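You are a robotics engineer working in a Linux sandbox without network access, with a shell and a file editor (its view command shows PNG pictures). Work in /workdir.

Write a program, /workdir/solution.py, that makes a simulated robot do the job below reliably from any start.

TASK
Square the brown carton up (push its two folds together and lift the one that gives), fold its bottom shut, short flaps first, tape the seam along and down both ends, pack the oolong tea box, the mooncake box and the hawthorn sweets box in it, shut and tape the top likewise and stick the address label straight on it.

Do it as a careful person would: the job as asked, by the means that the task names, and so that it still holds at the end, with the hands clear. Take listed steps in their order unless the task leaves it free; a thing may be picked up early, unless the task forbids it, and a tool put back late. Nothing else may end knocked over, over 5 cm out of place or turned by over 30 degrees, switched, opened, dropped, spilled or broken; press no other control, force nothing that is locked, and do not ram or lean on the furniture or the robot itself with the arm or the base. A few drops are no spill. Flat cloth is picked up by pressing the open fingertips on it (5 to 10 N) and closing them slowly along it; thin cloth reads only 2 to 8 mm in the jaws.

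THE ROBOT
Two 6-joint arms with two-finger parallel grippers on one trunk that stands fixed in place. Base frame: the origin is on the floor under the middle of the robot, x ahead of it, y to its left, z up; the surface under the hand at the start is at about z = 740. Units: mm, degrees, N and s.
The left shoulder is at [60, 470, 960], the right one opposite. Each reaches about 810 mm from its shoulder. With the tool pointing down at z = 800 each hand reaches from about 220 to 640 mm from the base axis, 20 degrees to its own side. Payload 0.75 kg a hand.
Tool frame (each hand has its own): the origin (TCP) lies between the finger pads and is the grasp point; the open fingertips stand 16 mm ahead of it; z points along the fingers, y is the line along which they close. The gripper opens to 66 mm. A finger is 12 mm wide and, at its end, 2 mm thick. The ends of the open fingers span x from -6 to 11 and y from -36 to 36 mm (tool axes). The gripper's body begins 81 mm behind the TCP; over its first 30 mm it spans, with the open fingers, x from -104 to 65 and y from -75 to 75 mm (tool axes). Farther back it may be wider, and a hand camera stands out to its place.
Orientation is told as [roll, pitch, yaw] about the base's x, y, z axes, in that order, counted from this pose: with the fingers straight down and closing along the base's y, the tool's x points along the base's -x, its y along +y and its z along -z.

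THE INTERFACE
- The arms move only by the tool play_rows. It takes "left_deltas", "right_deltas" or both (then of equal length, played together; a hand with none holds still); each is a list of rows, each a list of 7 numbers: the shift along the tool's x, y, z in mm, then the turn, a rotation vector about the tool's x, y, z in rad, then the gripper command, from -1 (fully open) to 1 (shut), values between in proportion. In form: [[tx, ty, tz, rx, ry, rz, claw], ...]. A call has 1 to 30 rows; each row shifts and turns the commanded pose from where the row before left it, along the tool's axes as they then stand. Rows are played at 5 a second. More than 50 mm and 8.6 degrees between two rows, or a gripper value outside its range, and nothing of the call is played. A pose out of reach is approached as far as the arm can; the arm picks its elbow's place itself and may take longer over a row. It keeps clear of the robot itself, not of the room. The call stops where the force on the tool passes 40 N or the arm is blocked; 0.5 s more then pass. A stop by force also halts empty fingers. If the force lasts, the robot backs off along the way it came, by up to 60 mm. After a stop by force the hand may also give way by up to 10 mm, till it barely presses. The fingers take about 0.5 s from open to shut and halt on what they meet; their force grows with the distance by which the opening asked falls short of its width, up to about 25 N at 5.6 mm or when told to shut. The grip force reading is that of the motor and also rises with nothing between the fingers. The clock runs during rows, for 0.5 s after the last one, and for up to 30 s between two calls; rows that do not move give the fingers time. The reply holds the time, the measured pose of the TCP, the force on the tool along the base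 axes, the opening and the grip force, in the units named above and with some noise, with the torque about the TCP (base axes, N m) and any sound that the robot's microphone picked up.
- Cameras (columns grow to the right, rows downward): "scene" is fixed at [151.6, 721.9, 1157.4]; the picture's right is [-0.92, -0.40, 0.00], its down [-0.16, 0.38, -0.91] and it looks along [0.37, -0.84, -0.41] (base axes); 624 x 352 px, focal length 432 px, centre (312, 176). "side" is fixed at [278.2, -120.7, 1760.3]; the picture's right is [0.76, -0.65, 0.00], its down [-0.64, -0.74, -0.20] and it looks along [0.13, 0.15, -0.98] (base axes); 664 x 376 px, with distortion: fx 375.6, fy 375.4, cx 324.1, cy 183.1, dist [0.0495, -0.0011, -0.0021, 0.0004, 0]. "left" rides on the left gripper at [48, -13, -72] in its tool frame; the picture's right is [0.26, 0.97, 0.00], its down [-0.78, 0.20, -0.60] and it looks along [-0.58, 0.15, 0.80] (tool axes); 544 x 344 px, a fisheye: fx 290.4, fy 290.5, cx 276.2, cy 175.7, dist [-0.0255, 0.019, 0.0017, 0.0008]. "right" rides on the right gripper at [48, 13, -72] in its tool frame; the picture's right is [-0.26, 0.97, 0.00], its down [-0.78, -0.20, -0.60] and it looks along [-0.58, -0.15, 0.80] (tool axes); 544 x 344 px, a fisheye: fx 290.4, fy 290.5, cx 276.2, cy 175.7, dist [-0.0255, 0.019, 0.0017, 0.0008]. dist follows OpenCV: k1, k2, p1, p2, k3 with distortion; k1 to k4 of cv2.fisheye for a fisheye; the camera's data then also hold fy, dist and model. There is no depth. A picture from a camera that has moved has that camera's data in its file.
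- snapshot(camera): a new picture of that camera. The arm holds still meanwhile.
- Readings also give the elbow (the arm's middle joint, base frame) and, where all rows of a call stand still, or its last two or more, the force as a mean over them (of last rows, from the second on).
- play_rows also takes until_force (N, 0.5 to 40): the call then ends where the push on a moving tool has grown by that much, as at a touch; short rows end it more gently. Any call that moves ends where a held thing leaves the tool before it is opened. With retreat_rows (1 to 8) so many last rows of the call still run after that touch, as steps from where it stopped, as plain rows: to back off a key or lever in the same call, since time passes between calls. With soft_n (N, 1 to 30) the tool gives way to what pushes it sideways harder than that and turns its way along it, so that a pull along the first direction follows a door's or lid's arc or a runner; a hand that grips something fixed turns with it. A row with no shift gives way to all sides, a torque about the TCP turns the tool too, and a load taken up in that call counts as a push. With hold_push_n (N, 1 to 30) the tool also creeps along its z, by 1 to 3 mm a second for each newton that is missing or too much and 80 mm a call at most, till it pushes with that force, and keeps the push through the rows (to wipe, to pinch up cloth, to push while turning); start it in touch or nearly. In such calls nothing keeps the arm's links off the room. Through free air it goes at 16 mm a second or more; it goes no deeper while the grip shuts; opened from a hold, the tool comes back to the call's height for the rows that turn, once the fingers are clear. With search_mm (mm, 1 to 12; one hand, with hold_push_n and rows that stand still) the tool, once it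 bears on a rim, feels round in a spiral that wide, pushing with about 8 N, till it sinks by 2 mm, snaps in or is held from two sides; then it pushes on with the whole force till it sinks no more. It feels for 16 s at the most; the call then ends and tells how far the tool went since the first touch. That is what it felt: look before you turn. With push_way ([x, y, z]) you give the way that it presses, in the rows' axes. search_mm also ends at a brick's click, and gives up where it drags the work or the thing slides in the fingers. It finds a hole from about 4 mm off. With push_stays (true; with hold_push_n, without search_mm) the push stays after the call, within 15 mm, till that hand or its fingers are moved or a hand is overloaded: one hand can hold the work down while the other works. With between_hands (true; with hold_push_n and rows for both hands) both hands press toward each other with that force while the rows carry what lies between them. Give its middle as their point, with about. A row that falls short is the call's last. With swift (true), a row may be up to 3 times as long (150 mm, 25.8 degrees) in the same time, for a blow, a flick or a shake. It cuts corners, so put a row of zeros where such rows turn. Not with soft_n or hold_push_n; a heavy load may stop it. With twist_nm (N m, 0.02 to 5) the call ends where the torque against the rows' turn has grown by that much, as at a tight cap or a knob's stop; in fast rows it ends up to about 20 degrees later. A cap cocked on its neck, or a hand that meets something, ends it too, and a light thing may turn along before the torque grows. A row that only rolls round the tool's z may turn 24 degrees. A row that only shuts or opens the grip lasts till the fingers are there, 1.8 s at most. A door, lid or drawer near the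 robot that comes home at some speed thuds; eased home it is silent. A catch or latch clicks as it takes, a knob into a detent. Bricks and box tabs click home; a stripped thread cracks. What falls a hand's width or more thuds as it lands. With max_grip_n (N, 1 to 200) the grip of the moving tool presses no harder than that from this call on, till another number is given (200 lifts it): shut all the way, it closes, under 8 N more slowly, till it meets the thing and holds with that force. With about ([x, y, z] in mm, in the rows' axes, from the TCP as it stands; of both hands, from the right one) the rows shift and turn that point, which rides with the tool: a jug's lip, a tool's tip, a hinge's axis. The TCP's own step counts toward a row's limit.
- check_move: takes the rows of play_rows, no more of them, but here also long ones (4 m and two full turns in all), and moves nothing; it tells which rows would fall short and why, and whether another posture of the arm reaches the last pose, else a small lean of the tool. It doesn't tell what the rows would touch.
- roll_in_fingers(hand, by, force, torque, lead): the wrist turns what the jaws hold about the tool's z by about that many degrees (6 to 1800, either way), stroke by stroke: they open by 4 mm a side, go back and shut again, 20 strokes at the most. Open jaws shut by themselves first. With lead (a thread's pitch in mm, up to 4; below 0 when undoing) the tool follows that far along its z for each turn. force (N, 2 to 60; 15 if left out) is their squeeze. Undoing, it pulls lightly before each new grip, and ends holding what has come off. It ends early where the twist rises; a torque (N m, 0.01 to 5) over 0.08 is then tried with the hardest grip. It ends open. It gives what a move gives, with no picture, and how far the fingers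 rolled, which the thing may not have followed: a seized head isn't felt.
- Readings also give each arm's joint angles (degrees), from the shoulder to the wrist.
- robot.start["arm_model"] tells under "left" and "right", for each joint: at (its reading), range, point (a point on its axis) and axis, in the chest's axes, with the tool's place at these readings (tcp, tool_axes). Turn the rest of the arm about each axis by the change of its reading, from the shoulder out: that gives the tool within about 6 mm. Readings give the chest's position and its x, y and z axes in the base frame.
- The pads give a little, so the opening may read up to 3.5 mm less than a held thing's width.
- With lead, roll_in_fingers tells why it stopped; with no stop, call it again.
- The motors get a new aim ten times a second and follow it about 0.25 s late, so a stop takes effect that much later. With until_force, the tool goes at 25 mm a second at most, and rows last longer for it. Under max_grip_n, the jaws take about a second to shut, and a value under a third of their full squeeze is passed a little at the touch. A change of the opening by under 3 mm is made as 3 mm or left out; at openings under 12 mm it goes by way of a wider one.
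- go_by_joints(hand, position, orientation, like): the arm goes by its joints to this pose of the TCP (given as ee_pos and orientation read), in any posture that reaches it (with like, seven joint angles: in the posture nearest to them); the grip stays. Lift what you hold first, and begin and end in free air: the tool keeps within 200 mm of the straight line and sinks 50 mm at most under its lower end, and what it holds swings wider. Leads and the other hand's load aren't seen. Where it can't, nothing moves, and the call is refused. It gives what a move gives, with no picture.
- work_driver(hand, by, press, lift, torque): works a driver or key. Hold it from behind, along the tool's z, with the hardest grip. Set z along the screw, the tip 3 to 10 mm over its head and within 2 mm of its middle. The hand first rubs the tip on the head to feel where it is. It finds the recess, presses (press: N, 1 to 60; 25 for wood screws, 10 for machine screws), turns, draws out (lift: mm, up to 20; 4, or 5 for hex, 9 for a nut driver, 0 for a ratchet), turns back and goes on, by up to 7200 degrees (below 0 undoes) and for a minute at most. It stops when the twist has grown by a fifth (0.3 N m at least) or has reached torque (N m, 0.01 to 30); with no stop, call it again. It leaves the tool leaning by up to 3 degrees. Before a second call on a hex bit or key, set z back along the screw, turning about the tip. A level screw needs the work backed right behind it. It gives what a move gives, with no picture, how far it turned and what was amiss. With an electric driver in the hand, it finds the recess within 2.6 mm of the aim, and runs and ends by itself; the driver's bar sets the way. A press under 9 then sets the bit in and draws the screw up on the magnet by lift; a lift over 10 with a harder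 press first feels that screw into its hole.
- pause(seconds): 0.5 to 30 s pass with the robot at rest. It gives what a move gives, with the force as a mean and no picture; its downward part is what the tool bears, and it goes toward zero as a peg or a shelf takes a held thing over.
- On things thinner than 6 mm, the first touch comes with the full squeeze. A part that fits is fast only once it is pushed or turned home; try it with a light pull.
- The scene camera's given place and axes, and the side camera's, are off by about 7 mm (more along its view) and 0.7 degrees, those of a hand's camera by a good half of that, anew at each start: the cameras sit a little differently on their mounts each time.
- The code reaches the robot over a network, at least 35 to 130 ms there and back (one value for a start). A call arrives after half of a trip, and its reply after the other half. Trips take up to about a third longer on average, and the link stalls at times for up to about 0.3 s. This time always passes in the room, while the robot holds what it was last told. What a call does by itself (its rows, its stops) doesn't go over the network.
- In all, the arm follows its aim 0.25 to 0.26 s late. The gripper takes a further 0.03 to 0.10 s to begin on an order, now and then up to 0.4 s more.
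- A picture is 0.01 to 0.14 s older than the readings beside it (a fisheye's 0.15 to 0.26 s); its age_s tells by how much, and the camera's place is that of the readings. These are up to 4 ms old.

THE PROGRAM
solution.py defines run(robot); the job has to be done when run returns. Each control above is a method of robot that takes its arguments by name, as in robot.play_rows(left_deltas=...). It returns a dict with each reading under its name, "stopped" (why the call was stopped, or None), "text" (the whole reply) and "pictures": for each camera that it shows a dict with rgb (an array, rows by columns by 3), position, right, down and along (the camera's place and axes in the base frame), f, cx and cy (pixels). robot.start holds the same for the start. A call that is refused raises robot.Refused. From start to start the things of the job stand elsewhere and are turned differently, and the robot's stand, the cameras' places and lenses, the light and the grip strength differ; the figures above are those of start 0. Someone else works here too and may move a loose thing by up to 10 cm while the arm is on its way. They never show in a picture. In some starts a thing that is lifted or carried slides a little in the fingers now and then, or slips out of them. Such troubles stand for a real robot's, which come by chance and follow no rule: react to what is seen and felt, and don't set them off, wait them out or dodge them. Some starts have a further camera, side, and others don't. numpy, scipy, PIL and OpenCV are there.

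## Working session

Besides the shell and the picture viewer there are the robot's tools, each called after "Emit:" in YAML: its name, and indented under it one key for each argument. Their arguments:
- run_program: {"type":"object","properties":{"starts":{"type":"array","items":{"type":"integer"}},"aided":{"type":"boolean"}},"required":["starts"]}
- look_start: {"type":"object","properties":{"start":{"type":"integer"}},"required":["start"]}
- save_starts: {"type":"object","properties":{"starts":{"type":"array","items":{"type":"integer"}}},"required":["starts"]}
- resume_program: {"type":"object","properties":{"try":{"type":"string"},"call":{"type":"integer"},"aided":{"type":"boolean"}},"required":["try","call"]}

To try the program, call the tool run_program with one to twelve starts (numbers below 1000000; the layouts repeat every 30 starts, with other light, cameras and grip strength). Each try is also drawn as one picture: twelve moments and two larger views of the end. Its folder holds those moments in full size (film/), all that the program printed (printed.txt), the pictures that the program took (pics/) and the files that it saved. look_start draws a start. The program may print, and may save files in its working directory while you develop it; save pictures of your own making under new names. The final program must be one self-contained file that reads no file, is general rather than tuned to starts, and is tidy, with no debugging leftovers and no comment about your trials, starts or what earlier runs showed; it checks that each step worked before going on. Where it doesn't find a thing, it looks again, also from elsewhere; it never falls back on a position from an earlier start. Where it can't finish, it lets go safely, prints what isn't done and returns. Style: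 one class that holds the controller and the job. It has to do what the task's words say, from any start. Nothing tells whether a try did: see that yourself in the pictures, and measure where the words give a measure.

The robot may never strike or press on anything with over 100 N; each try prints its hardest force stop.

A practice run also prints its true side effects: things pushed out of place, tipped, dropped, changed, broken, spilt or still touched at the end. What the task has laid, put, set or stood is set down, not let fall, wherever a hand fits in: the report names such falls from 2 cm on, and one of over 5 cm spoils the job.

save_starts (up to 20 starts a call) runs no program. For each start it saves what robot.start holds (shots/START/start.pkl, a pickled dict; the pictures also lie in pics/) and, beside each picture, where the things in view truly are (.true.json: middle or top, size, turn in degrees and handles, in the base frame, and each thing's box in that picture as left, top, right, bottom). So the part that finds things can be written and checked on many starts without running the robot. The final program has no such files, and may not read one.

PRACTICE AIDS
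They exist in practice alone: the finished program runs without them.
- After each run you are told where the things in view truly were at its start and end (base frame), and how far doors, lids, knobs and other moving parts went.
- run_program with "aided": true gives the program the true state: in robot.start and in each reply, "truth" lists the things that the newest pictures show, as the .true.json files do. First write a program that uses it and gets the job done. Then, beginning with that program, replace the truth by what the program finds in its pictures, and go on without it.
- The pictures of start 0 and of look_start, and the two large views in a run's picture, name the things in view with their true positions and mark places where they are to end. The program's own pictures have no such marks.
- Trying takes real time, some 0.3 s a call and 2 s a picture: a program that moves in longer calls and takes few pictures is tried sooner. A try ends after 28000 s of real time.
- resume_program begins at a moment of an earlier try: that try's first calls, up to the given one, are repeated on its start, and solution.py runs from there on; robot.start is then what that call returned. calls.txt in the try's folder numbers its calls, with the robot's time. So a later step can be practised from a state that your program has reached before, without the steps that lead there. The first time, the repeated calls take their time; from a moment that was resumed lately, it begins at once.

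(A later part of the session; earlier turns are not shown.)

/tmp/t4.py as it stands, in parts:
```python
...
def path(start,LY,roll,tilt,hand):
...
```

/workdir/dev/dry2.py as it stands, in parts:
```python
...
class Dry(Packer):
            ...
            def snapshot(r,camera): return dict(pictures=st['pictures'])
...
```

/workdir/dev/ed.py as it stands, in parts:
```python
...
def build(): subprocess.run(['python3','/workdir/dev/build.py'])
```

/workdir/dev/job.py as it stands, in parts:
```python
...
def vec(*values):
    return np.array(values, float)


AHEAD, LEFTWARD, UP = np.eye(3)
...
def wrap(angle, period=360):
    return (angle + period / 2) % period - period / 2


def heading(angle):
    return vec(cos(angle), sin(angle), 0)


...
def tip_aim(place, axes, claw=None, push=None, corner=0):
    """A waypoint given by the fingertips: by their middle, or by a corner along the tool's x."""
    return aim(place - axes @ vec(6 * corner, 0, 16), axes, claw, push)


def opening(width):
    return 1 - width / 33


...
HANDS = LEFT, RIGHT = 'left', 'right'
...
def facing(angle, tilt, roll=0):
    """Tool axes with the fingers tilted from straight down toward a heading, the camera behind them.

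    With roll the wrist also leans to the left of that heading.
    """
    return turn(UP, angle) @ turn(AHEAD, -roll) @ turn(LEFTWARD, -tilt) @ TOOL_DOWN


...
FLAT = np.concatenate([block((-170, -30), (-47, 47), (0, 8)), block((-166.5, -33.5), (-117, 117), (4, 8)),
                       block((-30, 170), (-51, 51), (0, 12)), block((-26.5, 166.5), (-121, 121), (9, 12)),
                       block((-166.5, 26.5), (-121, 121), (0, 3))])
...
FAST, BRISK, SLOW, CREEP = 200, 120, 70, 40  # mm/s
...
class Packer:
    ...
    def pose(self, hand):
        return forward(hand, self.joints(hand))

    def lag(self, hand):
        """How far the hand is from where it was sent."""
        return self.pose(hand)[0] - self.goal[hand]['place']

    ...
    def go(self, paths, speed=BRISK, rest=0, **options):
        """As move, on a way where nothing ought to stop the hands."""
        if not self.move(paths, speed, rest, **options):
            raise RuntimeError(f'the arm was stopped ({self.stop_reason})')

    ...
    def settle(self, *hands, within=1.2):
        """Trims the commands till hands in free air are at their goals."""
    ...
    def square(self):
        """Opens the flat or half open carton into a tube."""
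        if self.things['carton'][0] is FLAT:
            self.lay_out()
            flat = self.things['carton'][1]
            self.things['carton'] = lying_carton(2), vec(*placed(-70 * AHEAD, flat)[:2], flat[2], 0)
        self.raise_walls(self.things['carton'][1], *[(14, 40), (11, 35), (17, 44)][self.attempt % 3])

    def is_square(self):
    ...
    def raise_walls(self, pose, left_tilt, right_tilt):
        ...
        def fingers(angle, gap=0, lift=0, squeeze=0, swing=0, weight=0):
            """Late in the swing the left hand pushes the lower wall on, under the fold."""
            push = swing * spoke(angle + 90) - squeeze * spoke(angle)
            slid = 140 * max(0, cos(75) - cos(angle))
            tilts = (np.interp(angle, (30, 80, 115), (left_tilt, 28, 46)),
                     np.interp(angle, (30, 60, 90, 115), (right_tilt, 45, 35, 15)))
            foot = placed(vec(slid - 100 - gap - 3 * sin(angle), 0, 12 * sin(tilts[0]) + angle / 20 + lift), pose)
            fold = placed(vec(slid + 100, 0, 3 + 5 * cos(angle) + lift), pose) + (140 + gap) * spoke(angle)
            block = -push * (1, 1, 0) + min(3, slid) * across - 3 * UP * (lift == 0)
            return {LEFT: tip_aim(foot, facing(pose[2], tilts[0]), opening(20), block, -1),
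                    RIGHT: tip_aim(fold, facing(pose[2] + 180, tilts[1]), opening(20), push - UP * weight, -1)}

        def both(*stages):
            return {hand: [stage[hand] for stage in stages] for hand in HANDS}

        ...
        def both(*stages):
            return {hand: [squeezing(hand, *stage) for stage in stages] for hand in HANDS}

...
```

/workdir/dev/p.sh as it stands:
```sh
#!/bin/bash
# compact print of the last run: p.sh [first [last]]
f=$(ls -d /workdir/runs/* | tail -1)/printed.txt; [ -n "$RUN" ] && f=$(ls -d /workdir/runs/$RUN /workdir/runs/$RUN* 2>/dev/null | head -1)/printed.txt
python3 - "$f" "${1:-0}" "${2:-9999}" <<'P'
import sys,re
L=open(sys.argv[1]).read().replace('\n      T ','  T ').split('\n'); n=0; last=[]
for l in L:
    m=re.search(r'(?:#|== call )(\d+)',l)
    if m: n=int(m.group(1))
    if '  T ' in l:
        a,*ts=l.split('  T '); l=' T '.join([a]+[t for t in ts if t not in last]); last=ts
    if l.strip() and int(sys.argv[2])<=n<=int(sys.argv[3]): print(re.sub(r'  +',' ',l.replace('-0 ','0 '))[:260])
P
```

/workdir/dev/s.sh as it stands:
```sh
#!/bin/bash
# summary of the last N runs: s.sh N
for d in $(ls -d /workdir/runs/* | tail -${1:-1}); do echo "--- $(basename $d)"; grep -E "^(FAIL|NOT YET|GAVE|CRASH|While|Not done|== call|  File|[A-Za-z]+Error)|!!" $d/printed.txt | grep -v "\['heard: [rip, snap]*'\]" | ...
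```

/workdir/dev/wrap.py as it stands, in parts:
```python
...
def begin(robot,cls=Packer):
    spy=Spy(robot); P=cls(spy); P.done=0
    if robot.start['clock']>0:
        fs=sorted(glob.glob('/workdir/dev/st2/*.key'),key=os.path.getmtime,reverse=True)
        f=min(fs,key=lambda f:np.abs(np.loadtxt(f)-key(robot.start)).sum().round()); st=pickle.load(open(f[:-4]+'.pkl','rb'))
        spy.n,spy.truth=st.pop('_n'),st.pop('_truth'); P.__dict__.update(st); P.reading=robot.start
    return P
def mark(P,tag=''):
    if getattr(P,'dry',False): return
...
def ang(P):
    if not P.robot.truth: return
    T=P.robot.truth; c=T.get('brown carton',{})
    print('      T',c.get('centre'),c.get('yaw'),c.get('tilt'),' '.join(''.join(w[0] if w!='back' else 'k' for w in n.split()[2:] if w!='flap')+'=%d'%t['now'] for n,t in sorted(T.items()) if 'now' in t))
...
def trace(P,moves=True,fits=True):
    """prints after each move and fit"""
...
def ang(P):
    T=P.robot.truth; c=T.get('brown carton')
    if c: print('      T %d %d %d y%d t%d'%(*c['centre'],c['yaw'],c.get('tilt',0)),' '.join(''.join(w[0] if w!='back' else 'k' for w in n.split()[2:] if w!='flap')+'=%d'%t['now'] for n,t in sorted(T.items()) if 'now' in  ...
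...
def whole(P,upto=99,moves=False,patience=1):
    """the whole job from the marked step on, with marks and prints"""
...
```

Emit:
resume_program:
  try: "089_start16"
  call: 93
  aided: true

```text
start 16: the program crashed; ended at 126 s after 0 calls; force stops 0; side effects: none; picture: runs/090_start16/film.png
truly, at the start (base frame, mm): brown carton middle [489.0, 154.0, 742.0], turned -89.0 degrees; oolong tea box middle [384.0, -142.0, 760.0], turned -139.0 degrees; brown carton inside top [445.0, 154.0, 813.0], turned -89.0 degrees; mooncake box middle [327.0, 2.0, 758.0], turned -73.0 degrees; hawthorn sweets box middle [308.0, -294.0, 756.0], turned -141.0 degrees; address label middle [420.0, -327.0, 815.0], turned -87.0 degrees; brown carton left bottom flap middle [407.0, 183.0, 748.0], turned to 0.0 degrees (shut 90.0, open 0.0); brown carton front bottom flap middle [403.0, 153.0, 742.0], turned to 0.0 degrees (shut 90.0, open 0.0); brown carton left wall middle [489.0, 184.0, 748.0], turned to 2.0 degrees (shut 90.0, open 0.0); brown carton back bottom flap middle [404.0, 13.0, 751.0], turned to 0.0 degrees (shut 90.0, open 0.0); brown carton left top flap middle [571.0, 185.0, 748.0], turned to 0.0 degrees (shut 90.0, open 0.0); red tape gun middle [437.0, 385.0, 769.0], turned 15.0 degrees; brown carton back wall middle [491.0, 14.0, 751.0], turned to 178.0 degrees (shut 90.0, open 0.0); brown carton front top flap middle [576.0, 155.0, 742.0], turned to 0.0 degrees (shut 90.0, open 0.0); label feeder middle [446.0, -326.0, 777.0], turned -87.0 degrees; brown carton back top flap middle [577.0, 15.0, 751.0], turned to 0.0 degrees (shut 90.0, open 0.0)
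truly, at the end (base frame, mm): brown carton middle [433.0, 124.0, 742.0], turned -91.0 degrees; oolong tea box middle [324.0, -469.0, 760.0], turned -151.0 degrees; brown carton inside top [388.0, 125.0, 814.0], turned -91.0 degrees; mooncake box middle [506.0, -472.0, 758.0], turned 178.0 degrees; hawthorn sweets box middle [308.0, -294.0, 756.0], turned -141.0 degrees; address label middle [420.0, -327.0, 815.0], turned -87.0 degrees; label feeder middle [446.0, -326.0, 777.0], turned -87.0 degrees; brown carton left bottom flap middle [351.0, 156.0, 748.0], turned to 0.5 degrees (shut 90.0, open 0.0); brown carton front bottom flap middle [346.0, 126.0, 742.0], turned to -0.1 degrees (shut 90.0, open 0.0); brown carton left wall middle [433.0, 155.0, 748.0], turned to 2.0 degrees (shut 90.0, open 0.0); red tape gun middle [437.0, 385.0, 769.0], turned 15.0 degrees; brown carton left top flap middle [516.0, 153.0, 748.0], turned to 0.0 degrees (shut 90.0, open 0.0); brown carton right bottom flap middle [348.0, -44.0, 744.0], turned to -0.0 degrees (shut 90.0, open 0.0); brown carton back bottom flap middle [345.0, -14.0, 750.0], turned to 0.4 degrees (shut 90.0, open 0.0); brown carton front top flap middle [519.0, 123.0, 742.0], turned to 0.0 degrees (shut 90.0, open 0.0); brown carton right wall middle [430.0, -46.0, 744.0], turned to 2.0 degrees (shut 90.0, open 0.0)
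truly, parts that move: brown carton left bottom flap turns from 90 (shut) to 0 (open) degrees: 0 at the start, 0 to 0.5 on the way, 0.5 at the end; brown carton front bottom flap turns from 90 (shut) to 0 (open) degrees: 0 at the start, -0.1 to 0 on the way, -0.1 at the end; brown carton left wall turns from 90 (shut) to 0 (open) degrees: 2 at the start, 2 to 2 on the way, 2 at the end; brown carton back bottom flap turns from 90 (shut) to 0 (open) degrees: 0 at the start, 0 to 0.6 on the way, 0.4 at the end; brown carton left top flap turns from 90 (shut) to 0 (open) degrees: 0 at the start, 0 to 0 on the way, 0 at the end; brown carton back wall turns from 90 (shut) to 0 (open) degrees: 178 at the start, 178 to 178 on the way, 178 at the end; brown carton front top flap turns from 90 (shut) to 0 (open) degrees: 0 at the start, 0 to 0 on the way, 0 at the end; brown carton back top flap turns from 90 (shut) to 0 (open) degrees: 0 at the start, 0 to 0 on the way, 0 at the end
Traceback (most recent call last):
  File "solution.py", line 6, in run
    P.square()
    ~~~~~~~~^^
  File "/workdir/dev/job.py", line 1150, in square
    self.raise_walls(self.things['carton'][1], *[(14, 40), (11, 35), (17, 44)][self.attempt % 3])
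    ~~~~~~~~~~~~~~~~^^^^^^^^^^^^^^^^^^^^^^^^^^^^^^^^^^^^^^^^^^^^^^^^^^^^^^^^^^^^^^^^^^^^^^^^^^^^^
  File "/workdir/dev/job.py", line 1164, in raise_walls
    across, start = heading(pose[2]), pose[3]
                                      ~~~~^^^
IndexError: index 3 is out of bounds for axis 0 with size 3
```

```bash
cd /workdir; python3 - <<'E'
s=open('dev/wrap.py').read()
s=s.replace("P.reading=robot.start\n    return P","P.reading=robot.start\n        if 'carton' in P.things and len(P.things['carton'][1])==3: P.things['carton']=FLAT,P.things['carton'][1]\n    return P")
open('dev/wrap.py','w').write(s)
E
grep -n "FLAT,P.things" dev/wrap.py
```

```text
25:        if 'carton' in P.things and len(P.things['carton'][1])==3: P.things['carton']=FLAT,P.things['carton'][1]
```

Emit:
resume_program:
  try: "089_start16"
  call: 93
  aided: true

```text
start 16: the program ran to its end; ended at 176 s after 31 calls; force stops 0; side effects: none; picture: runs/091_start16/film.png
truly, at the start (base frame, mm): brown carton middle [489.0, 154.0, 742.0], turned -89.0 degrees; oolong tea box middle [384.0, -142.0, 760.0], turned -139.0 degrees; brown carton inside top [445.0, 154.0, 813.0], turned -89.0 degrees; mooncake box middle [327.0, 2.0, 758.0], turned -73.0 degrees; hawthorn sweets box middle [308.0, -294.0, 756.0], turned -141.0 degrees; address label middle [420.0, -327.0, 815.0], turned -87.0 degrees; brown carton left bottom flap middle [407.0, 183.0, 748.0], turned to 0.0 degrees (shut 90.0, open 0.0); brown carton front bottom flap middle [403.0, 153.0, 742.0], turned to 0.0 degrees (shut 90.0, open 0.0); brown carton left wall middle [489.0, 184.0, 748.0], turned to 2.0 degrees (shut 90.0, open 0.0); brown carton back bottom flap middle [404.0, 13.0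, 751.0], turned to 0.0 degrees (shut 90.0, open 0.0); brown carton left top flap middle [571.0, 185.0, 748.0], turned to 0.0 degrees (shut 90.0, open 0.0); red tape gun middle [437.0, 385.0, 769.0], turned 15.0 degrees; brown carton back wall middle [491.0, 14.0, 751.0], turned to 178.0 degrees (shut 90.0, open 0.0); brown carton front top flap middle [576.0, 155.0, 742.0], turned to 0.0 degrees (shut 90.0, open 0.0); label feeder middle [446.0, -326.0, 777.0], turned -87.0 degrees; brown carton back top flap middle [577.0, 15.0, 751.0], turned to 0.0 degrees (shut 90.0, open 0.0)
truly, at the end (base frame, mm): brown carton middle [425.0, -6.0, 742.0], turned -91.0 degrees; oolong tea box middle [324.0, -469.0, 760.0], turned -151.0 degrees; mooncake box middle [506.0, -472.0, 758.0], turned 178.0 degrees; hawthorn sweets box middle [308.0, -294.0, 756.0], turned -141.0 degrees; address label middle [420.0, -327.0, 815.0], turned -87.0 degrees; brown carton left bottom flap middle [344.0, 99.0, 814.0], turned to 0.3 degrees (shut 90.0, open 0.0); brown carton right bottom flap middle [342.0, -105.0, 814.0], turned to -0.0 degrees (shut 90.0, open 0.0); brown carton back bottom flap middle [339.0, 0.0, 885.0], turned to 0.4 degrees (shut 90.0, open 0.0); brown carton left wall middle [426.0, 98.0, 814.0], turned to 92.0 degrees (shut 90.0, open 0.0); brown carton right wall middle [424.0, -105.0, 814.0], turned to 92.0 degrees (shut 90.0, open 0.0); brown carton back wall middle [425.0, -1.0, 885.0], turned to 88.0 degrees (shut 90.0, open 0.0); label feeder middle [446.0, -326.0, 777.0], turned -87.0 degrees; brown carton left top flap middle [509.0, 97.0, 814.0], turned to -0.0 degrees (shut 90.0, open 0.0); brown carton right top flap middle [507.0, -106.0, 814.0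], turned to 0.0 degrees (shut 90.0, open 0.0); brown carton back top flap middle [512.0, -2.0, 885.0], turned to 0.0 degrees (shut 90.0, open 0.0); red tape gun middle [437.0, 385.0, 769.0], turned 15.0 degrees
truly, parts that move: brown carton left bottom flap turns from 90 (shut) to 0 (open) degrees: 0 at the start, 0 to 0.5 on the way, 0.3 at the end; brown carton front bottom flap turns from 90 (shut) to 0 (open) degrees: 0 at the start, -0.1 to 0 on the way, 0 at the end; brown carton left wall turns from 90 (shut) to 0 (open) degrees: 2 at the start, 2 to 135 on the way, 92 at the end; brown carton back bottom flap turns from 90 (shut) to 0 (open) degrees: 0 at the start, 0 to 0.4 on the way, 0.4 at the end; brown carton left top flap turns from 90 (shut) to 0 (open) degrees: 0 at the start, 0 to 0 on the way, -0 at the end; brown carton back wall turns from 90 (shut) to 0 (open) degrees: 178 at the start, 45 to 178 on the way, 88 at the end; brown carton front top flap turns from 90 (shut) to 0 (open) degrees: 0 at the start, 0 to 0.1 on the way, 0 at the end; brown carton back top flap turns from 90 (shut) to 0 (open) degrees: 0 at the start, 0 to 0 on the way, 0 at the end
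```

```bash
cd /workdir; dev/p.sh | head -30
```

```text
 #94 raise_walls:1194 l 434 257 858 lag -1 1 1 F -4 2 0 w 20.1 || r 433 -136 858 lag -2 1 2 F -4 -2 1 w 29.7 T 433 124 742 y-91 t0 
 #96 raise_walls:1195 l 433 256 773 lag -1 0 1 F 0 0 2 w 20.1 || r 436 -138 773 lag 1 -1 1 F -3 -2 1 w 19.8
 #98 raise_walls:1197 l 432 237 757 lag -3 -5 0 F -4 26 6 w 20.1 || r 433 -118 757 lag -2 5 0 F -3 -27 4 w 19.8 T 433 125 742 y-91 t0 
 #100 raise_walls:1199 l 432 237 757 lag -2 -6 -1 F 1 20 1 w 20.1 || r 433 -105 812 lag -2 7 4 F -1 -20 4 w 19.8 T 433 124 742 y-91 t0 lw=25
 #102 raise_walls:1200 l 429 147 758 lag -5 -4 -3 F -4 3 1 w 20.1 || r 430 -17 865 lag -5 -3 -14 F -4 -5 4 w 19.8 T 424 -12 746 y-91 t3 lw=133
 #104 raise_walls:1201 r 429 -17 863 lag -1 0 -2 F 5 5 10 w 20.1 T 424 -14 746 y-91 t3 lw=135
 #106 raise_walls:1202 l 430 276 867 lag -4 0 -4 F 4 -1 -1 w 20.1 T 423 -16 742 y-91 t0 lw=133
 #108 raise_walls:1204 r 427 -26 851 lag -1 -5 -12 F 3 4 4 w 19.8 T 422 -18 742 y-92 t0 lw=135
 #110 raise_walls:1205 r 428 -25 849 lag 1 -4 -2 F 0 -3 21 w 19.1 T 423 -16 742 y-92 t0 lw=135
 #112 raise_walls:1205 r 428 -25 849 lag 1 -4 0 F 0 -3 21 w 19.1
 #115 raise_walls:1207 r 429 -104 884 lag 0 -1 -3 F 6 4 -1 w 19.8 T 425 -6 742 y-91 t0 lw=92
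 #117 raise_walls:1208 r 432 -223 956 lag 3 0 -1 F 4 2 0 w 19.8
 #119 look_from:789 l 321 246 1066 lag 0 -2 1 F 1 0 -2 w 65.7 || r 319 -247 1065 lag -2 1 0 F 3 2 1 w 65.7
 fit find_carton [429. 1.3 -89.7 91.9] 0.94
True
```

View /workdir/runs/088_start16/film.png

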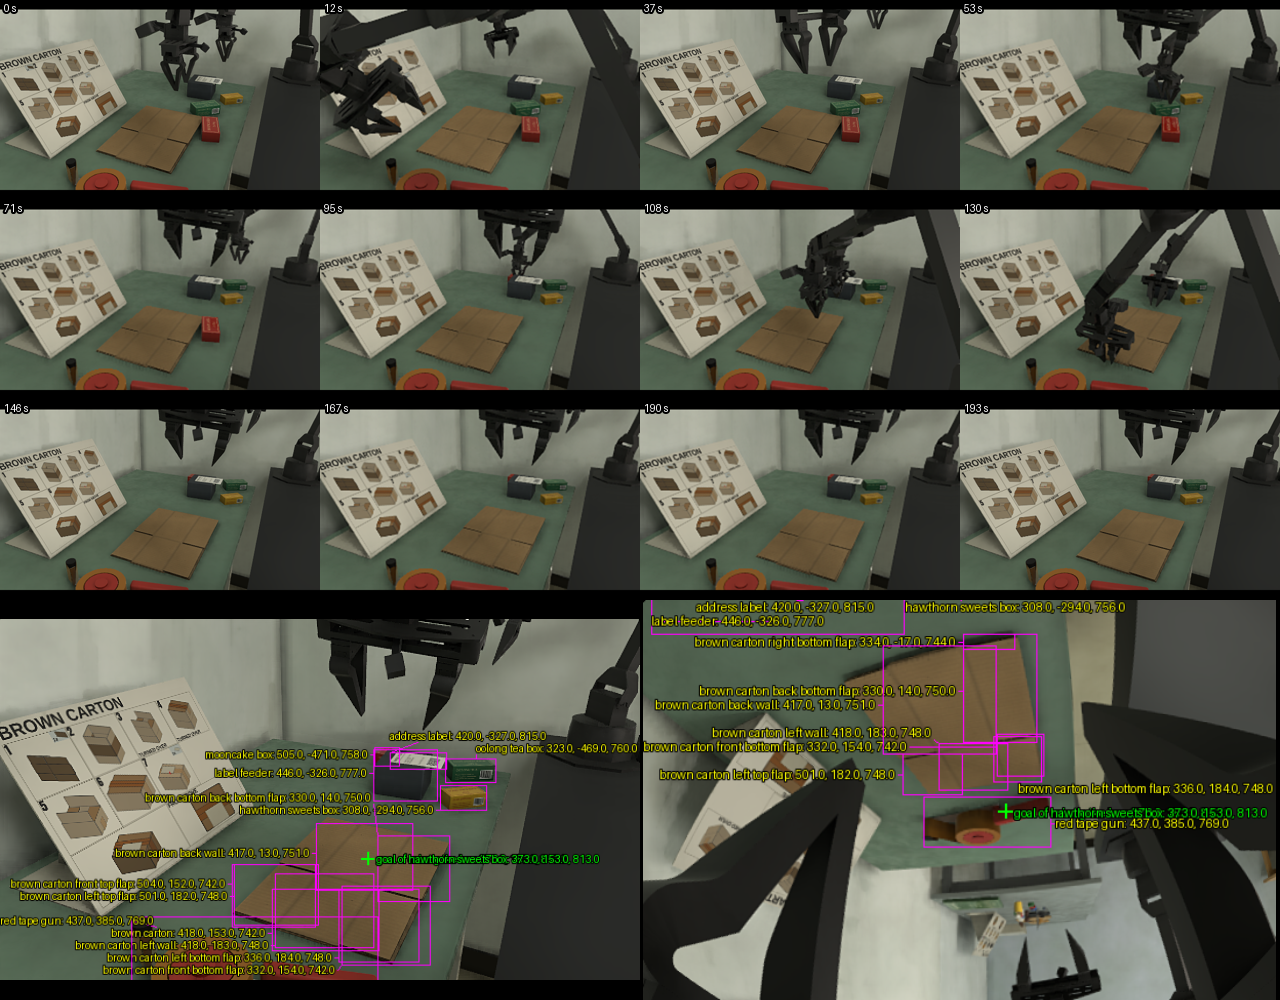

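```bash
cd /workdir; cat > solution.py <<'E'
import sys; sys.path.insert(0,'/workdir/dev')
from wrap import *
def run(robot):
    P=begin(robot); P.lay_out=lambda:0
    print(P.things['carton'][1]); P.things['carton']=FLAT,vec(435.6,60.1,-90)
    trace(P,True); P.extra=lambda:(P.robot.snapshot(camera='scene'),ang(P))
    P.square()
    print(P.is_square()); print('\n'*3000)
E
```

```text
(no output)
```

Emit:
resume_program:
  try: "088_start16"
  call: 91
  aided: true

```text
start 16: the program crashed; ended at 134 s after 9 calls; force stops 1, the hardest at 41 N; side effects: none; picture: runs/092_start16/film.png
truly, at the start (base frame, mm): brown carton middle [489.0, 154.0, 742.0], turned -89.0 degrees; oolong tea box middle [384.0, -142.0, 760.0], turned -139.0 degrees; brown carton inside top [445.0, 154.0, 813.0], turned -89.0 degrees; mooncake box middle [327.0, 2.0, 758.0], turned -73.0 degrees; hawthorn sweets box middle [308.0, -294.0, 756.0], turned -141.0 degrees; address label middle [420.0, -327.0, 815.0], turned -87.0 degrees; brown carton left bottom flap middle [407.0, 183.0, 748.0], turned to 0.0 degrees (shut 90.0, open 0.0); brown carton front bottom flap middle [403.0, 153.0, 742.0], turned to 0.0 degrees (shut 90.0, open 0.0); brown carton left wall middle [489.0, 184.0, 748.0], turned to 2.0 degrees (shut 90.0, open 0.0); brown carton back bottom flap middle [404.0, 13.0, 751.0], turned to 0.0 degrees (shut 90.0, open 0.0); brown carton left top flap middle [571.0, 185.0, 748.0], turned to 0.0 degrees (shut 90.0, open 0.0); red tape gun middle [437.0, 385.0, 769.0], turned 15.0 degrees; brown carton back wall middle [491.0, 14.0, 751.0], turned to 178.0 degrees (shut 90.0, open 0.0); brown carton front top flap middle [576.0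, 155.0, 742.0], turned to 0.0 degrees (shut 90.0, open 0.0); label feeder middle [446.0, -326.0, 777.0], turned -87.0 degrees; brown carton back top flap middle [577.0, 15.0, 751.0], turned to 0.0 degrees (shut 90.0, open 0.0)
truly, at the end (base frame, mm): brown carton middle [430.0, 133.0, 742.0], turned -87.0 degrees; oolong tea box middle [372.0, -162.0, 766.0], turned -135.0 degrees; brown carton inside top [385.0, 130.0, 813.0], turned -87.0 degrees; mooncake box middle [509.0, -473.0, 768.0], turned 179.0 degrees; hawthorn sweets box middle [308.0, -294.0, 756.0], turned -141.0 degrees; address label middle [420.0, -327.0, 815.0], turned -87.0 degrees; brown carton left wall middle [428.0, 163.0, 748.0], turned to 2.0 degrees (shut 90.0, open 0.0); brown carton left top flap middle [510.0, 167.0, 748.0], turned to 0.0 degrees (shut 90.0, open 0.0); brown carton right wall middle [439.0, -37.0, 744.0], turned to 2.0 degrees (shut 90.0, open 0.0); brown carton left bottom flap middle [346.0, 158.0, 748.0], turned to -0.2 degrees (shut 90.0, open 0.0); brown carton front top flap middle [516.0, 137.0, 742.0], turned to 0.0 degrees (shut 90.0, open 0.0); brown carton back wall middle [437.0, -7.0, 751.0], turned to 178.0 degrees (shut 90.0, open 0.0); brown carton right top flap middle [521.0, -33.0, 744.0], turned to 0.0 degrees (shut 90.0, open 0.0); red tape gun middle [437.0, 385.0, 769.0], turned 15.0 degrees; brown carton front bottom flap middle [343.0, 128.0, 742.0], turned to 0.1 degrees (shut 90.0, open 0.0); brown carton back bottom flap middle [351.0, -12.0, 750.0], turned to 0.4 degrees (shut 90.0, open 0.0)
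truly, parts that move: brown carton left bottom flap turns from 90 (shut) to 0 (open) degrees: 0 at the start, -0.2 to 0.5 on the way, -0.2 at the end; brown carton front bottom flap turns from 90 (shut) to 0 (open) degrees: 0 at the start, -0.1 to 0.1 on the way, 0.1 at the end; brown carton left wall turns from 90 (shut) to 0 (open) degrees: 2 at the start, 2 to 2 on the way, 2 at the end; brown carton back bottom flap turns from 90 (shut) to 0 (open) degrees: 0 at the start, 0 to 0.6 on the way, 0.4 at the end; brown carton left top flap turns from 90 (shut) to 0 (open) degrees: 0 at the start, 0 to 0 on the way, 0 at the end; brown carton back wall turns from 90 (shut) to 0 (open) degrees: 178 at the start, 178 to 178 on the way, 178 at the end; brown carton front top flap turns from 90 (shut) to 0 (open) degrees: 0 at the start, 0 to 0 on the way, 0 at the end; brown carton back top flap turns from 90 (shut) to 0 (open) degrees: 0 at the start, 0 to 0 on the way, 0 at the end
[434.6  62.  -89.9]
  #95 raise_walls:1194 l 436 254 852 lag 0 0 -5 F -2 1 0 w 20.1 || r 435 -141 858 lag -1 -2 1 F -3 -2 0 w 30.4
      T 429 131 742 y-87 t0 
  #97 raise_walls:1195 l 433 256 765 lag -2 2 -7 F 0 -1 1 w 20.1 || r 446 -134 794 lag 10 5 22 F -3 -2 19 w 21.1
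      T 429 132 742 y-87 t0 
  #99 raise_walls:1196 l 433 253 769 lag -3 -1 -3 F -0 -0 -4 w 20.1 || r 446 -134 794 lag 10 5 22 F 6 -0 31 w 20.5
      T 429 132 742 y-87 t0 
   !!#101 ['stopped in row 2 (right hand): the force on the tool passed its limit at 41 N (the readings are from after the stop); the commanded pose is now the measured one']
  #101 raise_walls:1196 l 434 254 771 lag 0 0 0 F -1 -0 0 w 20.1 || r 446 -133 794 lag 0 0 0 F 1 -1 5 w 21.4
      T 430 133 742 y-87 t0 
Traceback (most recent call last):
  File "solution.py", line 7, in run
    P.square()
    ~~~~~~~~^^
  File "/workdir/dev/job.py", line 1150, in square
    self.raise_walls(self.things['carton'][1], *[(14, 40), (11, 35), (17, 44)][self.attempt % 3])
    ~~~~~~~~~~~~~~~~^^^^^^^^^^^^^^^^^^^^^^^^^^^^^^^^^^^^^^^^^^^^^^^^^^^^^^^^^^^^^^^^^^^^^^^^^^^^^
  File "/workdir/dev/job.py", line 1196, in raise_walls
    self.settle(*HANDS, within=2)
    ~~~~~~~~~~~^^^^^^^^^^^^^^^^^^
  File "/workdir/dev/job.py", line 683, in settle
    self.go({hand: [aim()] for hand in off}, rest=1)
    ~~~~~~~^^^^^^^^^^^^^^^^^^^^^^^^^^^^^^^^^^^^^^^^^
  File "/workdir/dev/job.py", line 668, in go
    raise RuntimeError(f'the arm was stopped ({self.stop_reason})')
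RuntimeError: the arm was stopped (stopped in row 2 (right hand): the force on the tool passed its limit at 41 N (the readings are from after the stop); the commanded pose is now the measured one)
```

```bash
cd /workdir; dev/p.sh | head -30
```

```text
[434.6 62. -89.9]
 #95 raise_walls:1194 l 436 254 852 lag 0 0 -5 F -2 1 0 w 20.1 || r 435 -141 858 lag -1 -2 1 F -3 -2 0 w 30.4 T 429 131 742 y-87 t0 
 #97 raise_walls:1195 l 433 256 765 lag -2 2 -7 F 0 -1 1 w 20.1 || r 446 -134 794 lag 10 5 22 F -3 -2 19 w 21.1 T 429 132 742 y-87 t0 
 #99 raise_walls:1196 l 433 253 769 lag -3 -1 -3 F 0 0 -4 w 20.1 || r 446 -134 794 lag 10 5 22 F 6 0 31 w 20.5
 !!#101 ['stopped in row 2 (right hand): the force on the tool passed its limit at 41 N (the readings are from after the stop); the commanded pose is now the measured one']
 #101 raise_walls:1196 l 434 254 771 lag 0 0 0 F -1 0 0 w 20.1 || r 446 -133 794 lag 0 0 0 F 1 -1 5 w 21.4 T 430 133 742 y-87 t0 
Traceback (most recent call last):
 File "solution.py", line 7, in run
 P.square()
 ~~~~~~~~^^
 File "/workdir/dev/job.py", line 1150, in square
 self.raise_walls(self.things['carton'][1], *[(14, 40), (11, 35), (17, 44)][self.attempt % 3])
 ~~~~~~~~~~~~~~~~^^^^^^^^^^^^^^^^^^^^^^^^^^^^^^^^^^^^^^^^^^^^^^^^^^^^^^^^^^^^^^^^^^^^^^^^^^^^^
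 File "/workdir/dev/job.py", line 1196, in raise_walls
 self.settle(*HANDS, within=2)
 ~~~~~~~~~~~^^^^^^^^^^^^^^^^^^
 File "/workdir/dev/job.py", line 683, in settle
 self.go({hand: [aim()] for hand in off}, rest=1)
 ~~~~~~~^^^^^^^^^^^^^^^^^^^^^^^^^^^^^^^^^^^^^^^^^
 File "/workdir/dev/job.py", line 668, in go
 raise RuntimeError(f'the arm was stopped ({self.stop_reason})')
RuntimeError: the arm was stopped (stopped in row 2 (right hand): the force on the tool passed its limit at 41 N (the readings are from after the stop); the commanded pose is now the measured one)
```

```bash
cd /workdir; cat > /tmp/e.py <<'E'
import sys; sys.path.insert(0,'dev'); from ed import *
rep('50','''        across, start = heading(pose[2]), pose[3]
''','''        across, start = heading(pose[2]), pose[3]
        ground = {hand: 0 for hand in HANDS}
''')
rep('50','''            block = -push * (1, 1, 0) + min(3, slid) * across - 3 * UP * (lift == 0)
            return {LEFT: tip_aim(foot, facing(pose[2], tilts[0]), opening(20), block, -1),
                    RIGHT: tip_aim(fold, facing(pose[2] + 180, tilts[1]), opening(20), push - UP * weight, -1)}''',
'''            block = -push * (1, 1, 0) + min(3, slid) * across - np.interp(angle, (20, 50), (6, 3)) * UP * (lift == 0)
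            return {LEFT: tip_aim(foot + ground[LEFT], facing(pose[2], tilts[0]), opening(20), block, -1),
                    RIGHT: tip_aim(fold + ground[RIGHT], facing(pose[2] + 180, tilts[1]), opening(20), push - UP * weight, -1)}''')
rep('50','''        self.settle(*HANDS, within=2)
        self.go(both(fingers(start, 14, weight=3), fingers(start, squeeze=6, weight=3),
                     fingers(start, squeeze=22 if start < 20 else 12, weight=2)), CREEP, rest=1)''',
'''        self.settle(*HANDS, within=2)
        self.go(both(fingers(start, 14, -5)), CREEP, rest=2)
        ground.update({hand: UP * (np.clip(self.lag(hand)[2], 0, 9) - 5) for hand in (HANDS if start < 4 else (LEFT,))})
        self.go(both(fingers(start, 14, weight=3), fingers(start, squeeze=6, weight=3),
                     fingers(start, squeeze=22 if start < 20 else 12, weight=2)), CREEP, rest=1)''')
build()
E
python3 /tmp/e.py; cat > solution.py <<'E'
import sys; sys.path.insert(0,'/workdir/dev')
from wrap import *
def run(robot):
    P=begin(robot); whole(P,moves=('raise_walls',))
E
```

```text
(no output)
```

Emit:
run_program:
  starts: [16,4,25]
  aided: true

```text
start 16: the program ran to its end; ended at 220 s after 158 calls; force stops 0; side effects: none; picture: runs/093_start16/film.png
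truly, at the start (base frame, mm): brown carton middle [489.0, 154.0, 742.0], turned -89.0 degrees; oolong tea box middle [384.0, -142.0, 760.0], turned -139.0 degrees; brown carton inside top [445.0, 154.0, 813.0], turned -89.0 degrees; mooncake box middle [327.0, 2.0, 758.0], turned -73.0 degrees; hawthorn sweets box middle [308.0, -294.0, 756.0], turned -141.0 degrees; address label middle [420.0, -327.0, 815.0], turned -87.0 degrees; brown carton left bottom flap middle [407.0, 183.0, 748.0], turned to 0.0 degrees (shut 90.0, open 0.0); brown carton front bottom flap middle [403.0, 153.0, 742.0], turned to 0.0 degrees (shut 90.0, open 0.0); brown carton left wall middle [489.0, 184.0, 748.0], turned to 2.0 degrees (shut 90.0, open 0.0); brown carton back bottom flap middle [404.0, 13.0, 751.0], turned to 0.0 degrees (shut 90.0, open 0.0); brown carton left top flap middle [571.0, 185.0, 748.0], turned to 0.0 degrees (shut 90.0, open 0.0); red tape gun middle [437.0, 385.0, 769.0], turned 15.0 degrees; brown carton back wall middle [491.0, 14.0, 751.0], turned to 178.0 degrees (shut 90.0, open 0.0); brown carton front top flap middle [576.0, 155.0, 742.0], turned to 0.0 degrees (shut 90.0, open 0.0); label feeder middle [446.0, -326.0, 777.0], turned -87.0 degrees; brown carton back top flap middle [577.0, 15.0, 751.0], turned to 0.0 degrees (shut 90.0, open 0.0)
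truly, at the end (base frame, mm): brown carton middle [427.0, 97.0, 742.0], turned -90.0 degrees; oolong tea box middle [326.0, -469.0, 760.0], turned -151.0 degrees; brown carton inside top [383.0, 97.0, 813.0], turned -90.0 degrees; mooncake box middle [504.0, -471.0, 758.0], turned 178.0 degrees; hawthorn sweets box middle [308.0, -294.0, 756.0], turned -141.0 degrees; address label middle [420.0, -327.0, 815.0], turned -87.0 degrees; label feeder middle [446.0, -326.0, 777.0], turned -87.0 degrees; brown carton left bottom flap middle [345.0, 127.0, 748.0], turned to 0.4 degrees (shut 90.0, open 0.0); brown carton left wall middle [427.0, 128.0, 748.0], turned to 2.0 degrees (shut 90.0, open 0.0); brown carton front bottom flap middle [341.0, 97.0, 742.0], turned to 0.0 degrees (shut 90.0, open 0.0); red tape gun middle [437.0, 385.0, 769.0], turned 15.0 degrees; brown carton right bottom flap middle [346.0, -73.0, 744.0], turned to -0.0 degrees (shut 90.0, open 0.0); brown carton back bottom flap middle [342.0, -43.0, 750.0], turned to 0.5 degrees (shut 90.0, open 0.0); brown carton right wall middle [429.0, -73.0, 744.0], turned to 2.0 degrees (shut 90.0, open 0.0); brown carton left top flap middle [510.0, 128.0, 748.0], turned to 0.0 degrees (shut 90.0, open 0.0); brown carton back wall middle [428.0, -43.0, 751.0], turned to 178.0 degrees (shut 90.0, open 0.0)
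truly, parts that move: brown carton left bottom flap turns from 90 (shut) to 0 (open) degrees: 0 at the start, 0 to 0.5 on the way, 0.4 at the end; brown carton front bottom flap turns from 90 (shut) to 0 (open) degrees: 0 at the start, -0.1 to 0 on the way, 0 at the end; brown carton left wall turns from 90 (shut) to 0 (open) degrees: 2 at the start, 2 to 2 on the way, 2 at the end; brown carton back bottom flap turns from 90 (shut) to 0 (open) degrees: 0 at the start, 0 to 0.6 on the way, 0.5 at the end; brown carton left top flap turns from 90 (shut) to 0 (open) degrees: 0 at the start, 0 to 0 on the way, 0 at the end; brown carton back wall turns from 90 (shut) to 0 (open) degrees: 178 at the start, 178 to 178 on the way, 178 at the end; brown carton front top flap turns from 90 (shut) to 0 (open) degrees: 0 at the start, 0 to 0 on the way, 0 at the end; brown carton back top flap turns from 90 (shut) to 0 (open) degrees: 0 at the start, 0 to 0 on the way, 0 at the end

start 4: the program ran to its end; ended at 853 s after 574 calls; force stops 0; side effects: none; picture: runs/093_start4/film.png
truly, at the start (base frame, mm): brown carton middle [424.0, 128.0, 742.0], turned -111.0 degrees; oolong tea box middle [517.0, -423.0, 760.0], turned -174.0 degrees; brown carton inside top [382.0, 144.0, 813.0], turned -111.0 degrees; mooncake box middle [345.0, -193.0, 758.0], turned 24.0 degrees; hawthorn sweets box middle [247.0, -393.0, 756.0], turned 169.0 degrees; address label middle [523.0, -270.0, 815.0], turned -83.0 degrees; brown carton left wall middle [435.0, 156.0, 748.0], turned to 2.0 degrees (shut 90.0, open 0.0); brown carton left bottom flap middle [358.0, 186.0, 748.0], turned to 0.0 degrees (shut 90.0, open 0.0); brown carton front bottom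 flap middle [343.0, 159.0, 742.0], turned to 0.0 degrees (shut 90.0, open 0.0); label feeder middle [549.0, -267.0, 777.0], turned -83.0 degrees; brown carton left top flap middle [512.0, 127.0, 748.0], turned to 0.0 degrees (shut 90.0, open 0.0); brown carton front top flap middle [505.0, 98.0, 742.0], turned to 0.0 degrees (shut 90.0, open 0.0); brown carton back wall middle [374.0, -2.0, 751.0], turned to 178.0 degrees (shut 90.0, open 0.0); brown carton back bottom flap middle [294.0, 28.0, 751.0], turned to 0.0 degrees (shut 90.0, open 0.0); brown carton right wall middle [364.0, -31.0, 744.0], turned to 2.0 degrees (shut 90.0, open 0.0); brown carton back top flap middle [455.0, -33.0, 751.0], turned to 0.0 degrees (shut 90.0, open 0.0)
truly, at the end (base frame, mm): brown carton middle [628.0, 582.0, 861.0], turned -109.0 degrees; oolong tea box middle [517.0, -423.0, 760.0], turned -174.0 degrees; brown carton inside top [696.0, 559.0, 906.0], turned -109.0 degrees; mooncake box middle [372.0, -343.0, 758.0], turned -30.0 degrees; hawthorn sweets box middle [247.0, -393.0, 756.0], turned 169.0 degrees; address label middle [523.0, -270.0, 815.0], turned -83.0 degrees; label feeder middle [549.0, -267.0, 777.0], turned -83.0 degrees; red tape gun middle [451.0, 422.0, 769.0], turned 14.0 degrees
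truly, parts that move: brown carton left wall turns from 90 (shut) to 0 (open) degrees: 2 at the start, 2 to 135 on the way, 87.9 at the end; brown carton left bottom flap turns from 90 (shut) to 0 (open) degrees: 0 at the start, 0 to 143.7 on the way, 90 at the end; brown carton front bottom flap turns from 90 (shut) to 0 (open) degrees: 0 at the start, 0 to 90.4 on the way, 90.3 at the end; brown carton left top flap turns from 90 (shut) to 0 (open) degrees: 0 at the start, 0 to 1 on the way, 1 at the end; brown carton front top flap turns from 90 (shut) to 0 (open) degrees: 0 at the start, -0.5 to 10.3 on the way, 0.5 at the end; brown carton back wall turns from 90 (shut) to 0 (open) degrees: 178 at the start, 45 to 178 on the way, 92.2 at the end; brown carton back bottom flap turns from 90 (shut) to 0 (open) degrees: 0 at the start, -5.2 to 90.4 on the way, 90.3 at the end; brown carton right wall turns from 90 (shut) to 0 (open) degrees: 2 at the start, 2 to 135 on the way, 87.8 at the end

start 25: the program ran to its end; ended at 145 s after 121 calls; force stops 2, the hardest at 47 N; side effects: none; picture: runs/093_start25/film.png
truly, at the start (base frame, mm): brown carton middle [411.0, 148.0, 742.0], turned -80.0 degrees; oolong tea box middle [296.0, -173.0, 760.0], turned -18.0 degrees; brown carton inside top [367.0, 140.0, 813.0], turned -80.0 degrees; mooncake box middle [519.0, -315.0, 758.0], turned 9.0 degrees; hawthorn sweets box middle [381.0, -387.0, 756.0], turned 14.0 degrees; address label middle [466.0, -172.0, 815.0], turned -61.0 degrees; label feeder middle [488.0, -159.0, 777.0], turned -61.0 degrees; brown carton right bottom flap middle [360.0, -34.0, 744.0], turned to -0.0 degrees (shut 90.0, open 0.0); brown carton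 back bottom flap middle [351.0, -5.0, 751.0], turned to 0.0 degrees (shut 90.0, open 0.0); brown carton right wall middle [441.0, -20.0, 744.0], turned to 2.0 degrees (shut 90.0, open 0.0); brown carton back wall middle [436.0, 10.0, 751.0], turned to 178.0 degrees (shut 90.0, open 0.0); brown carton front bottom flap middle [326.0, 132.0, 742.0], turned to 0.0 degrees (shut 90.0, open 0.0); brown carton left bottom flap middle [325.0, 163.0, 748.0], turned to 0.0 degrees (shut 90.0, open 0.0); brown carton left wall middle [406.0, 177.0, 748.0], turned to 2.0 degrees (shut 90.0, open 0.0); brown carton back top flap middle [521.0, 25.0, 751.0], turned to 0.0 degrees (shut 90.0, open 0.0); brown carton left top flap middle [487.0, 192.0, 748.0], turned to 0.0 degrees (shut 90.0, open 0.0)
truly, at the end (base frame, mm): brown carton middle [414.0, 154.0, 742.0], turned -87.0 degrees; oolong tea box middle [341.0, -238.0, 760.0], turned -20.0 degrees; brown carton inside top [369.0, 151.0, 813.0], turned -87.0 degrees; mooncake box middle [519.0, -315.0, 758.0], turned 9.0 degrees; hawthorn sweets box middle [381.0, -387.0, 756.0], turned 14.0 degrees; address label middle [466.0, -172.0, 815.0], turned -61.0 degrees; brown carton left bottom flap middle [330.0, 179.0, 748.0], turned to 0.1 degrees (shut 90.0, open 0.0); brown carton left wall middle [412.0, 184.0, 748.0], turned to 2.0 degrees (shut 90.0, open 0.0); brown carton front bottom flap middle [328.0, 149.0, 742.0], turned to 0.0 degrees (shut 90.0, open 0.0); label feeder middle [488.0, -159.0, 777.0], turned -61.0 degrees; red tape gun middle [420.0, 396.0, 769.0], turned 15.0 degrees; brown carton left top flap middle [494.0, 188.0, 748.0], turned to 0.0 degrees (shut 90.0, open 0.0); brown carton front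 top flap middle [500.0, 159.0, 742.0], turned to -0.0 degrees (shut 90.0, open 0.0); brown carton right bottom flap middle [341.0, -21.0, 744.0], turned to 0.1 degrees (shut 90.0, open 0.0); brown carton back bottom flap middle [336.0, 9.0, 750.0], turned to 0.3 degrees (shut 90.0, open 0.0); brown carton back wall middle [422.0, 14.0, 751.0], turned to 178.0 degrees (shut 90.0, open 0.0)
truly, parts that move: brown carton right bottom flap turns from 90 (shut) to 0 (open) degrees: -0 at the start, -0 to 0.1 on the way, 0.1 at the end; brown carton back bottom flap turns from 90 (shut) to 0 (open) degrees: 0 at the start, 0 to 0.3 on the way, 0.3 at the end; brown carton right wall turns from 90 (shut) to 0 (open) degrees: 2 at the start, 2 to 2 on the way, 2 at the end; brown carton back wall turns from 90 (shut) to 0 (open) degrees: 178 at the start, 178 to 178 on the way, 178 at the end; brown carton front bottom flap turns from 90 (shut) to 0 (open) degrees: 0 at the start, 0 to 0 on the way, 0 at the end; brown carton left bottom flap turns from 90 (shut) to 0 (open) degrees: 0 at the start, 0 to 0.1 on the way, 0.1 at the end; brown carton left wall turns from 90 (shut) to 0 (open) degrees: 2 at the start, 2 to 2 on the way, 2 at the end; brown carton back top flap turns from 90 (shut) to 0 (open) degrees: 0 at the start, 0 to 0.4 on the way, 0.4 at the end
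```

```bash
cd /workdir; dev/s.sh 3
```

```text
--- 093_start16
[36 find things] 
 !!#44 ['stopped in row 5 (right hand): held thing left tool; commanded pose is now measured one']
[121 square carton] 
FAIL #125 stand it on end RuntimeError('the flap is not between fingers') [('stand_up', 1234), ('pinch', 1243)]
NOT YET #139 stand it on end
FAIL #144 stand it on end RuntimeError('the flap is not between fingers') [('stand_up', 1234), ('pinch', 1243)]
NOT YET #158 stand it on end
GAVE UP early

--- 093_start25
[36 find things] 
 !!#72 ['stopped in row 5 (right hand): force on tool passed its limit at 47 N (the readings are from after stop); commanded pose is now measured one']
FAIL #72 square carton RuntimeError('the arm was stopped (stopped in row 5 (right hand): force on tool passed its limit at 47 N (the readings are from after stop); commanded pose is now measured one)') [('square', 1150), ('raise_w
NOT YET #93 square carton
 !!#100 ['stopped in row 5 (right hand): force on tool passed its limit at 40 N (the readings are from after stop); commanded pose is now measured one']
FAIL #100 square carton RuntimeError('the arm was stopped (stopped in row 5 (right hand): force on tool passed its limit at 40 N (the readings are from after stop); commanded pose is now measured one)') [('square', 1150), ('raise_
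NOT YET #121 square carton
GAVE UP early

--- 093_start4
[36 find things] [94 square carton] [109 stand it on end] 
FAIL #226 check shut and tape bottom RuntimeError('the carton is not to be seen') [('is_sealed', 1587), ('find_standing', 1141), ('find_carton', 1135), ('insist', 798)]
FAIL #258 shut and tape bottom RuntimeError('the carton is not to be seen') [('shut_flaps', 1572), ('find_standing', 1141), ('find_carton', 1135), ('insist', 798)]
FAIL #292 check shut and tape bottom RuntimeError('the carton is not to be seen') [('is_sealed', 1587), ('find_standing', 1141), ('find_carton', 1135), ('insist', 798)]
FAIL #324 shut and tape bottom RuntimeError('the carton is not to be seen') [('shut_flaps', 1572), ('find_standing', 1141), ('find_carton', 1135), ('insist', 798)]
FAIL #358 check shut and tape bottom RuntimeError('the carton is not to be seen') [('is_sealed', 1587), ('find_standing', 1141), ('find_carton', 1135), ('insist', 798)]
FAIL #390 shut and tape bottom RuntimeError('the carton is not to be seen') [('shut_flaps', 1572), ('find_standing', 1141), ('find_carton', 1135), ('insist', 798)]
FAIL #424 check shut and tape bottom RuntimeError('the carton is not to be seen') [('is_sealed', 1587), ('find_standing', 1141), ('find_carton', 1135), ('insist', 798)]
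FAIL #456 shut and tape bottom RuntimeError('the carton is not to be seen') [('shut_flaps', 1572), ('find_standing', 1141), ('find_carton', 1135), ('insist', 798)]
FAIL #490 check shut and tape bottom RuntimeError('the carton is not to be seen') [('is_sealed', 1587), ('find_standing', 1141), ('find_carton', 1135), ('insist', 798)]
FAIL #522 shut and tape bottom RuntimeError('the carton is not to be seen') [('shut_flaps', 1572), ('find_standing', 1141), ('find_carton', 1135), ('insist', 798)]
FAIL #556 check shut and tape bottom RuntimeError('the carton is not to be seen') [('is_sealed', 1587), ('find_standing', 1141), ('find_carton', 1135), ('insist', 798)]
GAVE UP shut and tape bottom
```

```bash
cd /workdir; RUN=093_start16 dev/p.sh 96 126 | grep -v "fit find_box" | head -40; echo; RUN=093_start4 dev/p.sh 109 200 | grep -v "fit find_box" | head -50
```

```text
== call 121 t=165 square the carton T 427 97 742 y-90 t0 
FAIL #125 stand it on end RuntimeError('the flap is not between the fingers') [('stand_up', 1234), ('pinch', 1243)]
 #125 l 357 33 887 lag 1 0 0 F -1 2 2 w 0.0 || r 319 -249 1063 lag -2 -2 -2 F 2 1 0 w 66.0
Trying to stand it on end: the flap is not between the fingers
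 fit find_carton [381.8 85.1 90.8 -10.3 0. -15.7 15.9] 0.16
 fit find_carton [433.2 -34.8 -88.2 179.7] 0.88

== call 109 t=172 stand it on end T 289 85 861 y-101 t90 lw=90
 fit find_carton [355.9 44.4 46.1 -2.7 -1. 0.5 0.8] 0.96
 fit find_carton [354.3 43.5 46.5 -2. 61.5 0.4 84.5] 0.87
 fit find_carton [354.9 44.7 46.2 -1.9 78.7 0.6 84.1] 0.88
 fit find_carton [345.3 53.7 46.1 90. 90. 90. 90. ] 0.79
 fit find_carton [345.4 53.1 46. 10.8 90. 90. 90. ] 0.72
 fit find_carton [345.1 53.2 46.3 90. 90. 52.2 90. ] 0.71
 fit find_gun [447.7 422.2 14.4] 0.83
 fit take_gun [448. 421.7 13.5] 0.81
 fit gauge_gun [ 8.7 -0.2 -6.9 1.3 7.1 -0. ] 0.72
 #175 w 24.6 T roller [-116. -4. -82.] model [-86. -11. -75.] lean 2/-6 side 2 carton [-5. 6.] top 121.0
 !!#177 ['heard: rip']
 #177 w 24.1 T roller [-116. -7. -13.] model [-91. -12. -6.] lean 1/-6 side 1 carton [-5. 6.] top 121.0
 !!#179 ['heard: rip']
 #179 w 21.8 T roller [-90. -1. 22.] model [-90. -11. 25.] lean -7/-6 side 2 carton [-5. 6.] top 121.0
 !!#182 ['heard: rip']
 #182 w 21.8 T roller [-79. 3. 10.] model [-80. -11. 10.] lean 4/5 side 2 carton [-6. 5.] top 121.0
 !!#184 ['heard: rip']
 !!#185 ['heard: snap']
 #185 w 21.8 T roller [-114. 3. -14.] model [-111. 10. -11.] lean 6/7 side 0 carton [204. -10.] top 121.0
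 !!#190 ['heard: rip, snap']
 #190 w 23.2 T roller [-139. -12. -4.] model [-122. -8. -24.] lean 89/84 side 3 carton [212. -14.] top 122.0
 fit find_carton [355.4 22. 52.8 90. 90. 90. 90. ] 0.05
 fit find_carton [355.4 22. 52.8 90. 90. 90. 90. ] 0.05
 fit find_carton [349.1 27.6 40.1 62.3 86. 58. 86. ] 0.06
 fit find_carton [347.1 39.6 32.4 57.6 86. 60.9 86. ] 0.06
 fit find_carton [351.9 42.4 24.8 51.2 86. 56. 86. ] 0.04
 fit find_carton [367.2 62.3 31.4 20.8 86. -8.1 86.5] 0.03
 fit find_carton [376.2 46. 38.4 -17.9 86. -23.9 86.4] 0.02
 fit find_carton [205.3 179.7 94.1 90. 90. 90. 90. ] 0.00
 fit find_carton [205.1 123.5 20.8 90. 90. 90. 90. ] 0.01
 fit find_carton [202.5 -28. -3.5 70.1 86. 70. 86. ] 0.05
 fit find_carton [196.2 -38.4 2.1 64.8 86. 45. 86. ] 0.04
 fit find_carton [197.8 -33.8 -0. 20.5 86. 20. 86. ] 0.02
 fit find_carton [184.3 -31.2 20. -5.5 86. -10. 86. ] 0.02
 fit find_carton [220.2 103.3 17.2 -46.9 86. -40. 86. ] 0.04
 fit find_carton [314.5 21.1 84.5 90. 90. 90. 90. ] 0.06
 fit find_carton [314.5 21.1 84.5 90. 90. 90. 90. ] 0.06
 fit find_carton [341.2 1.5 36.7 91. 86. 81.6 86.1] 0.03
 fit find_carton [343.4 54.3 13.9 56.6 86. 39.9 86. ] 0.03
 fit find_carton [345.4 48. 7. 54.5 86. 19.2 86. ] 0.04
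 fit find_carton [349.5 26. 7.8 -10. 86. -6. 86. ] 0.02
 fit find_carton [324.1 27.4 98.3 -40. 86. -40.6 85.8] 0.01
 fit find_carton [195.3 0.8 -2.3 90. 90. 90. 90. ] 0.06
 fit find_carton [195.3 0.8 -2.3 90. 90. 90. 90. ] 0.06
 fit find_carton [182.6 -21.2 11. 70.7 86.6 70. 86. ] 0.06
 fit find_carton [205.3 -30.3 70.1 45. 86. 45. 86. ] 0.01
 fit find_carton [239.9 23.8 75.7 50.8 86. 20. 87. ] 0.06
 fit find_carton [194.6 -30.3 -2.8 -10. 86. -10. 86. ] 0.02
 fit find_carton [196.9 16. 96.5 -24.9 86. -40. 86.1] 0.03
```

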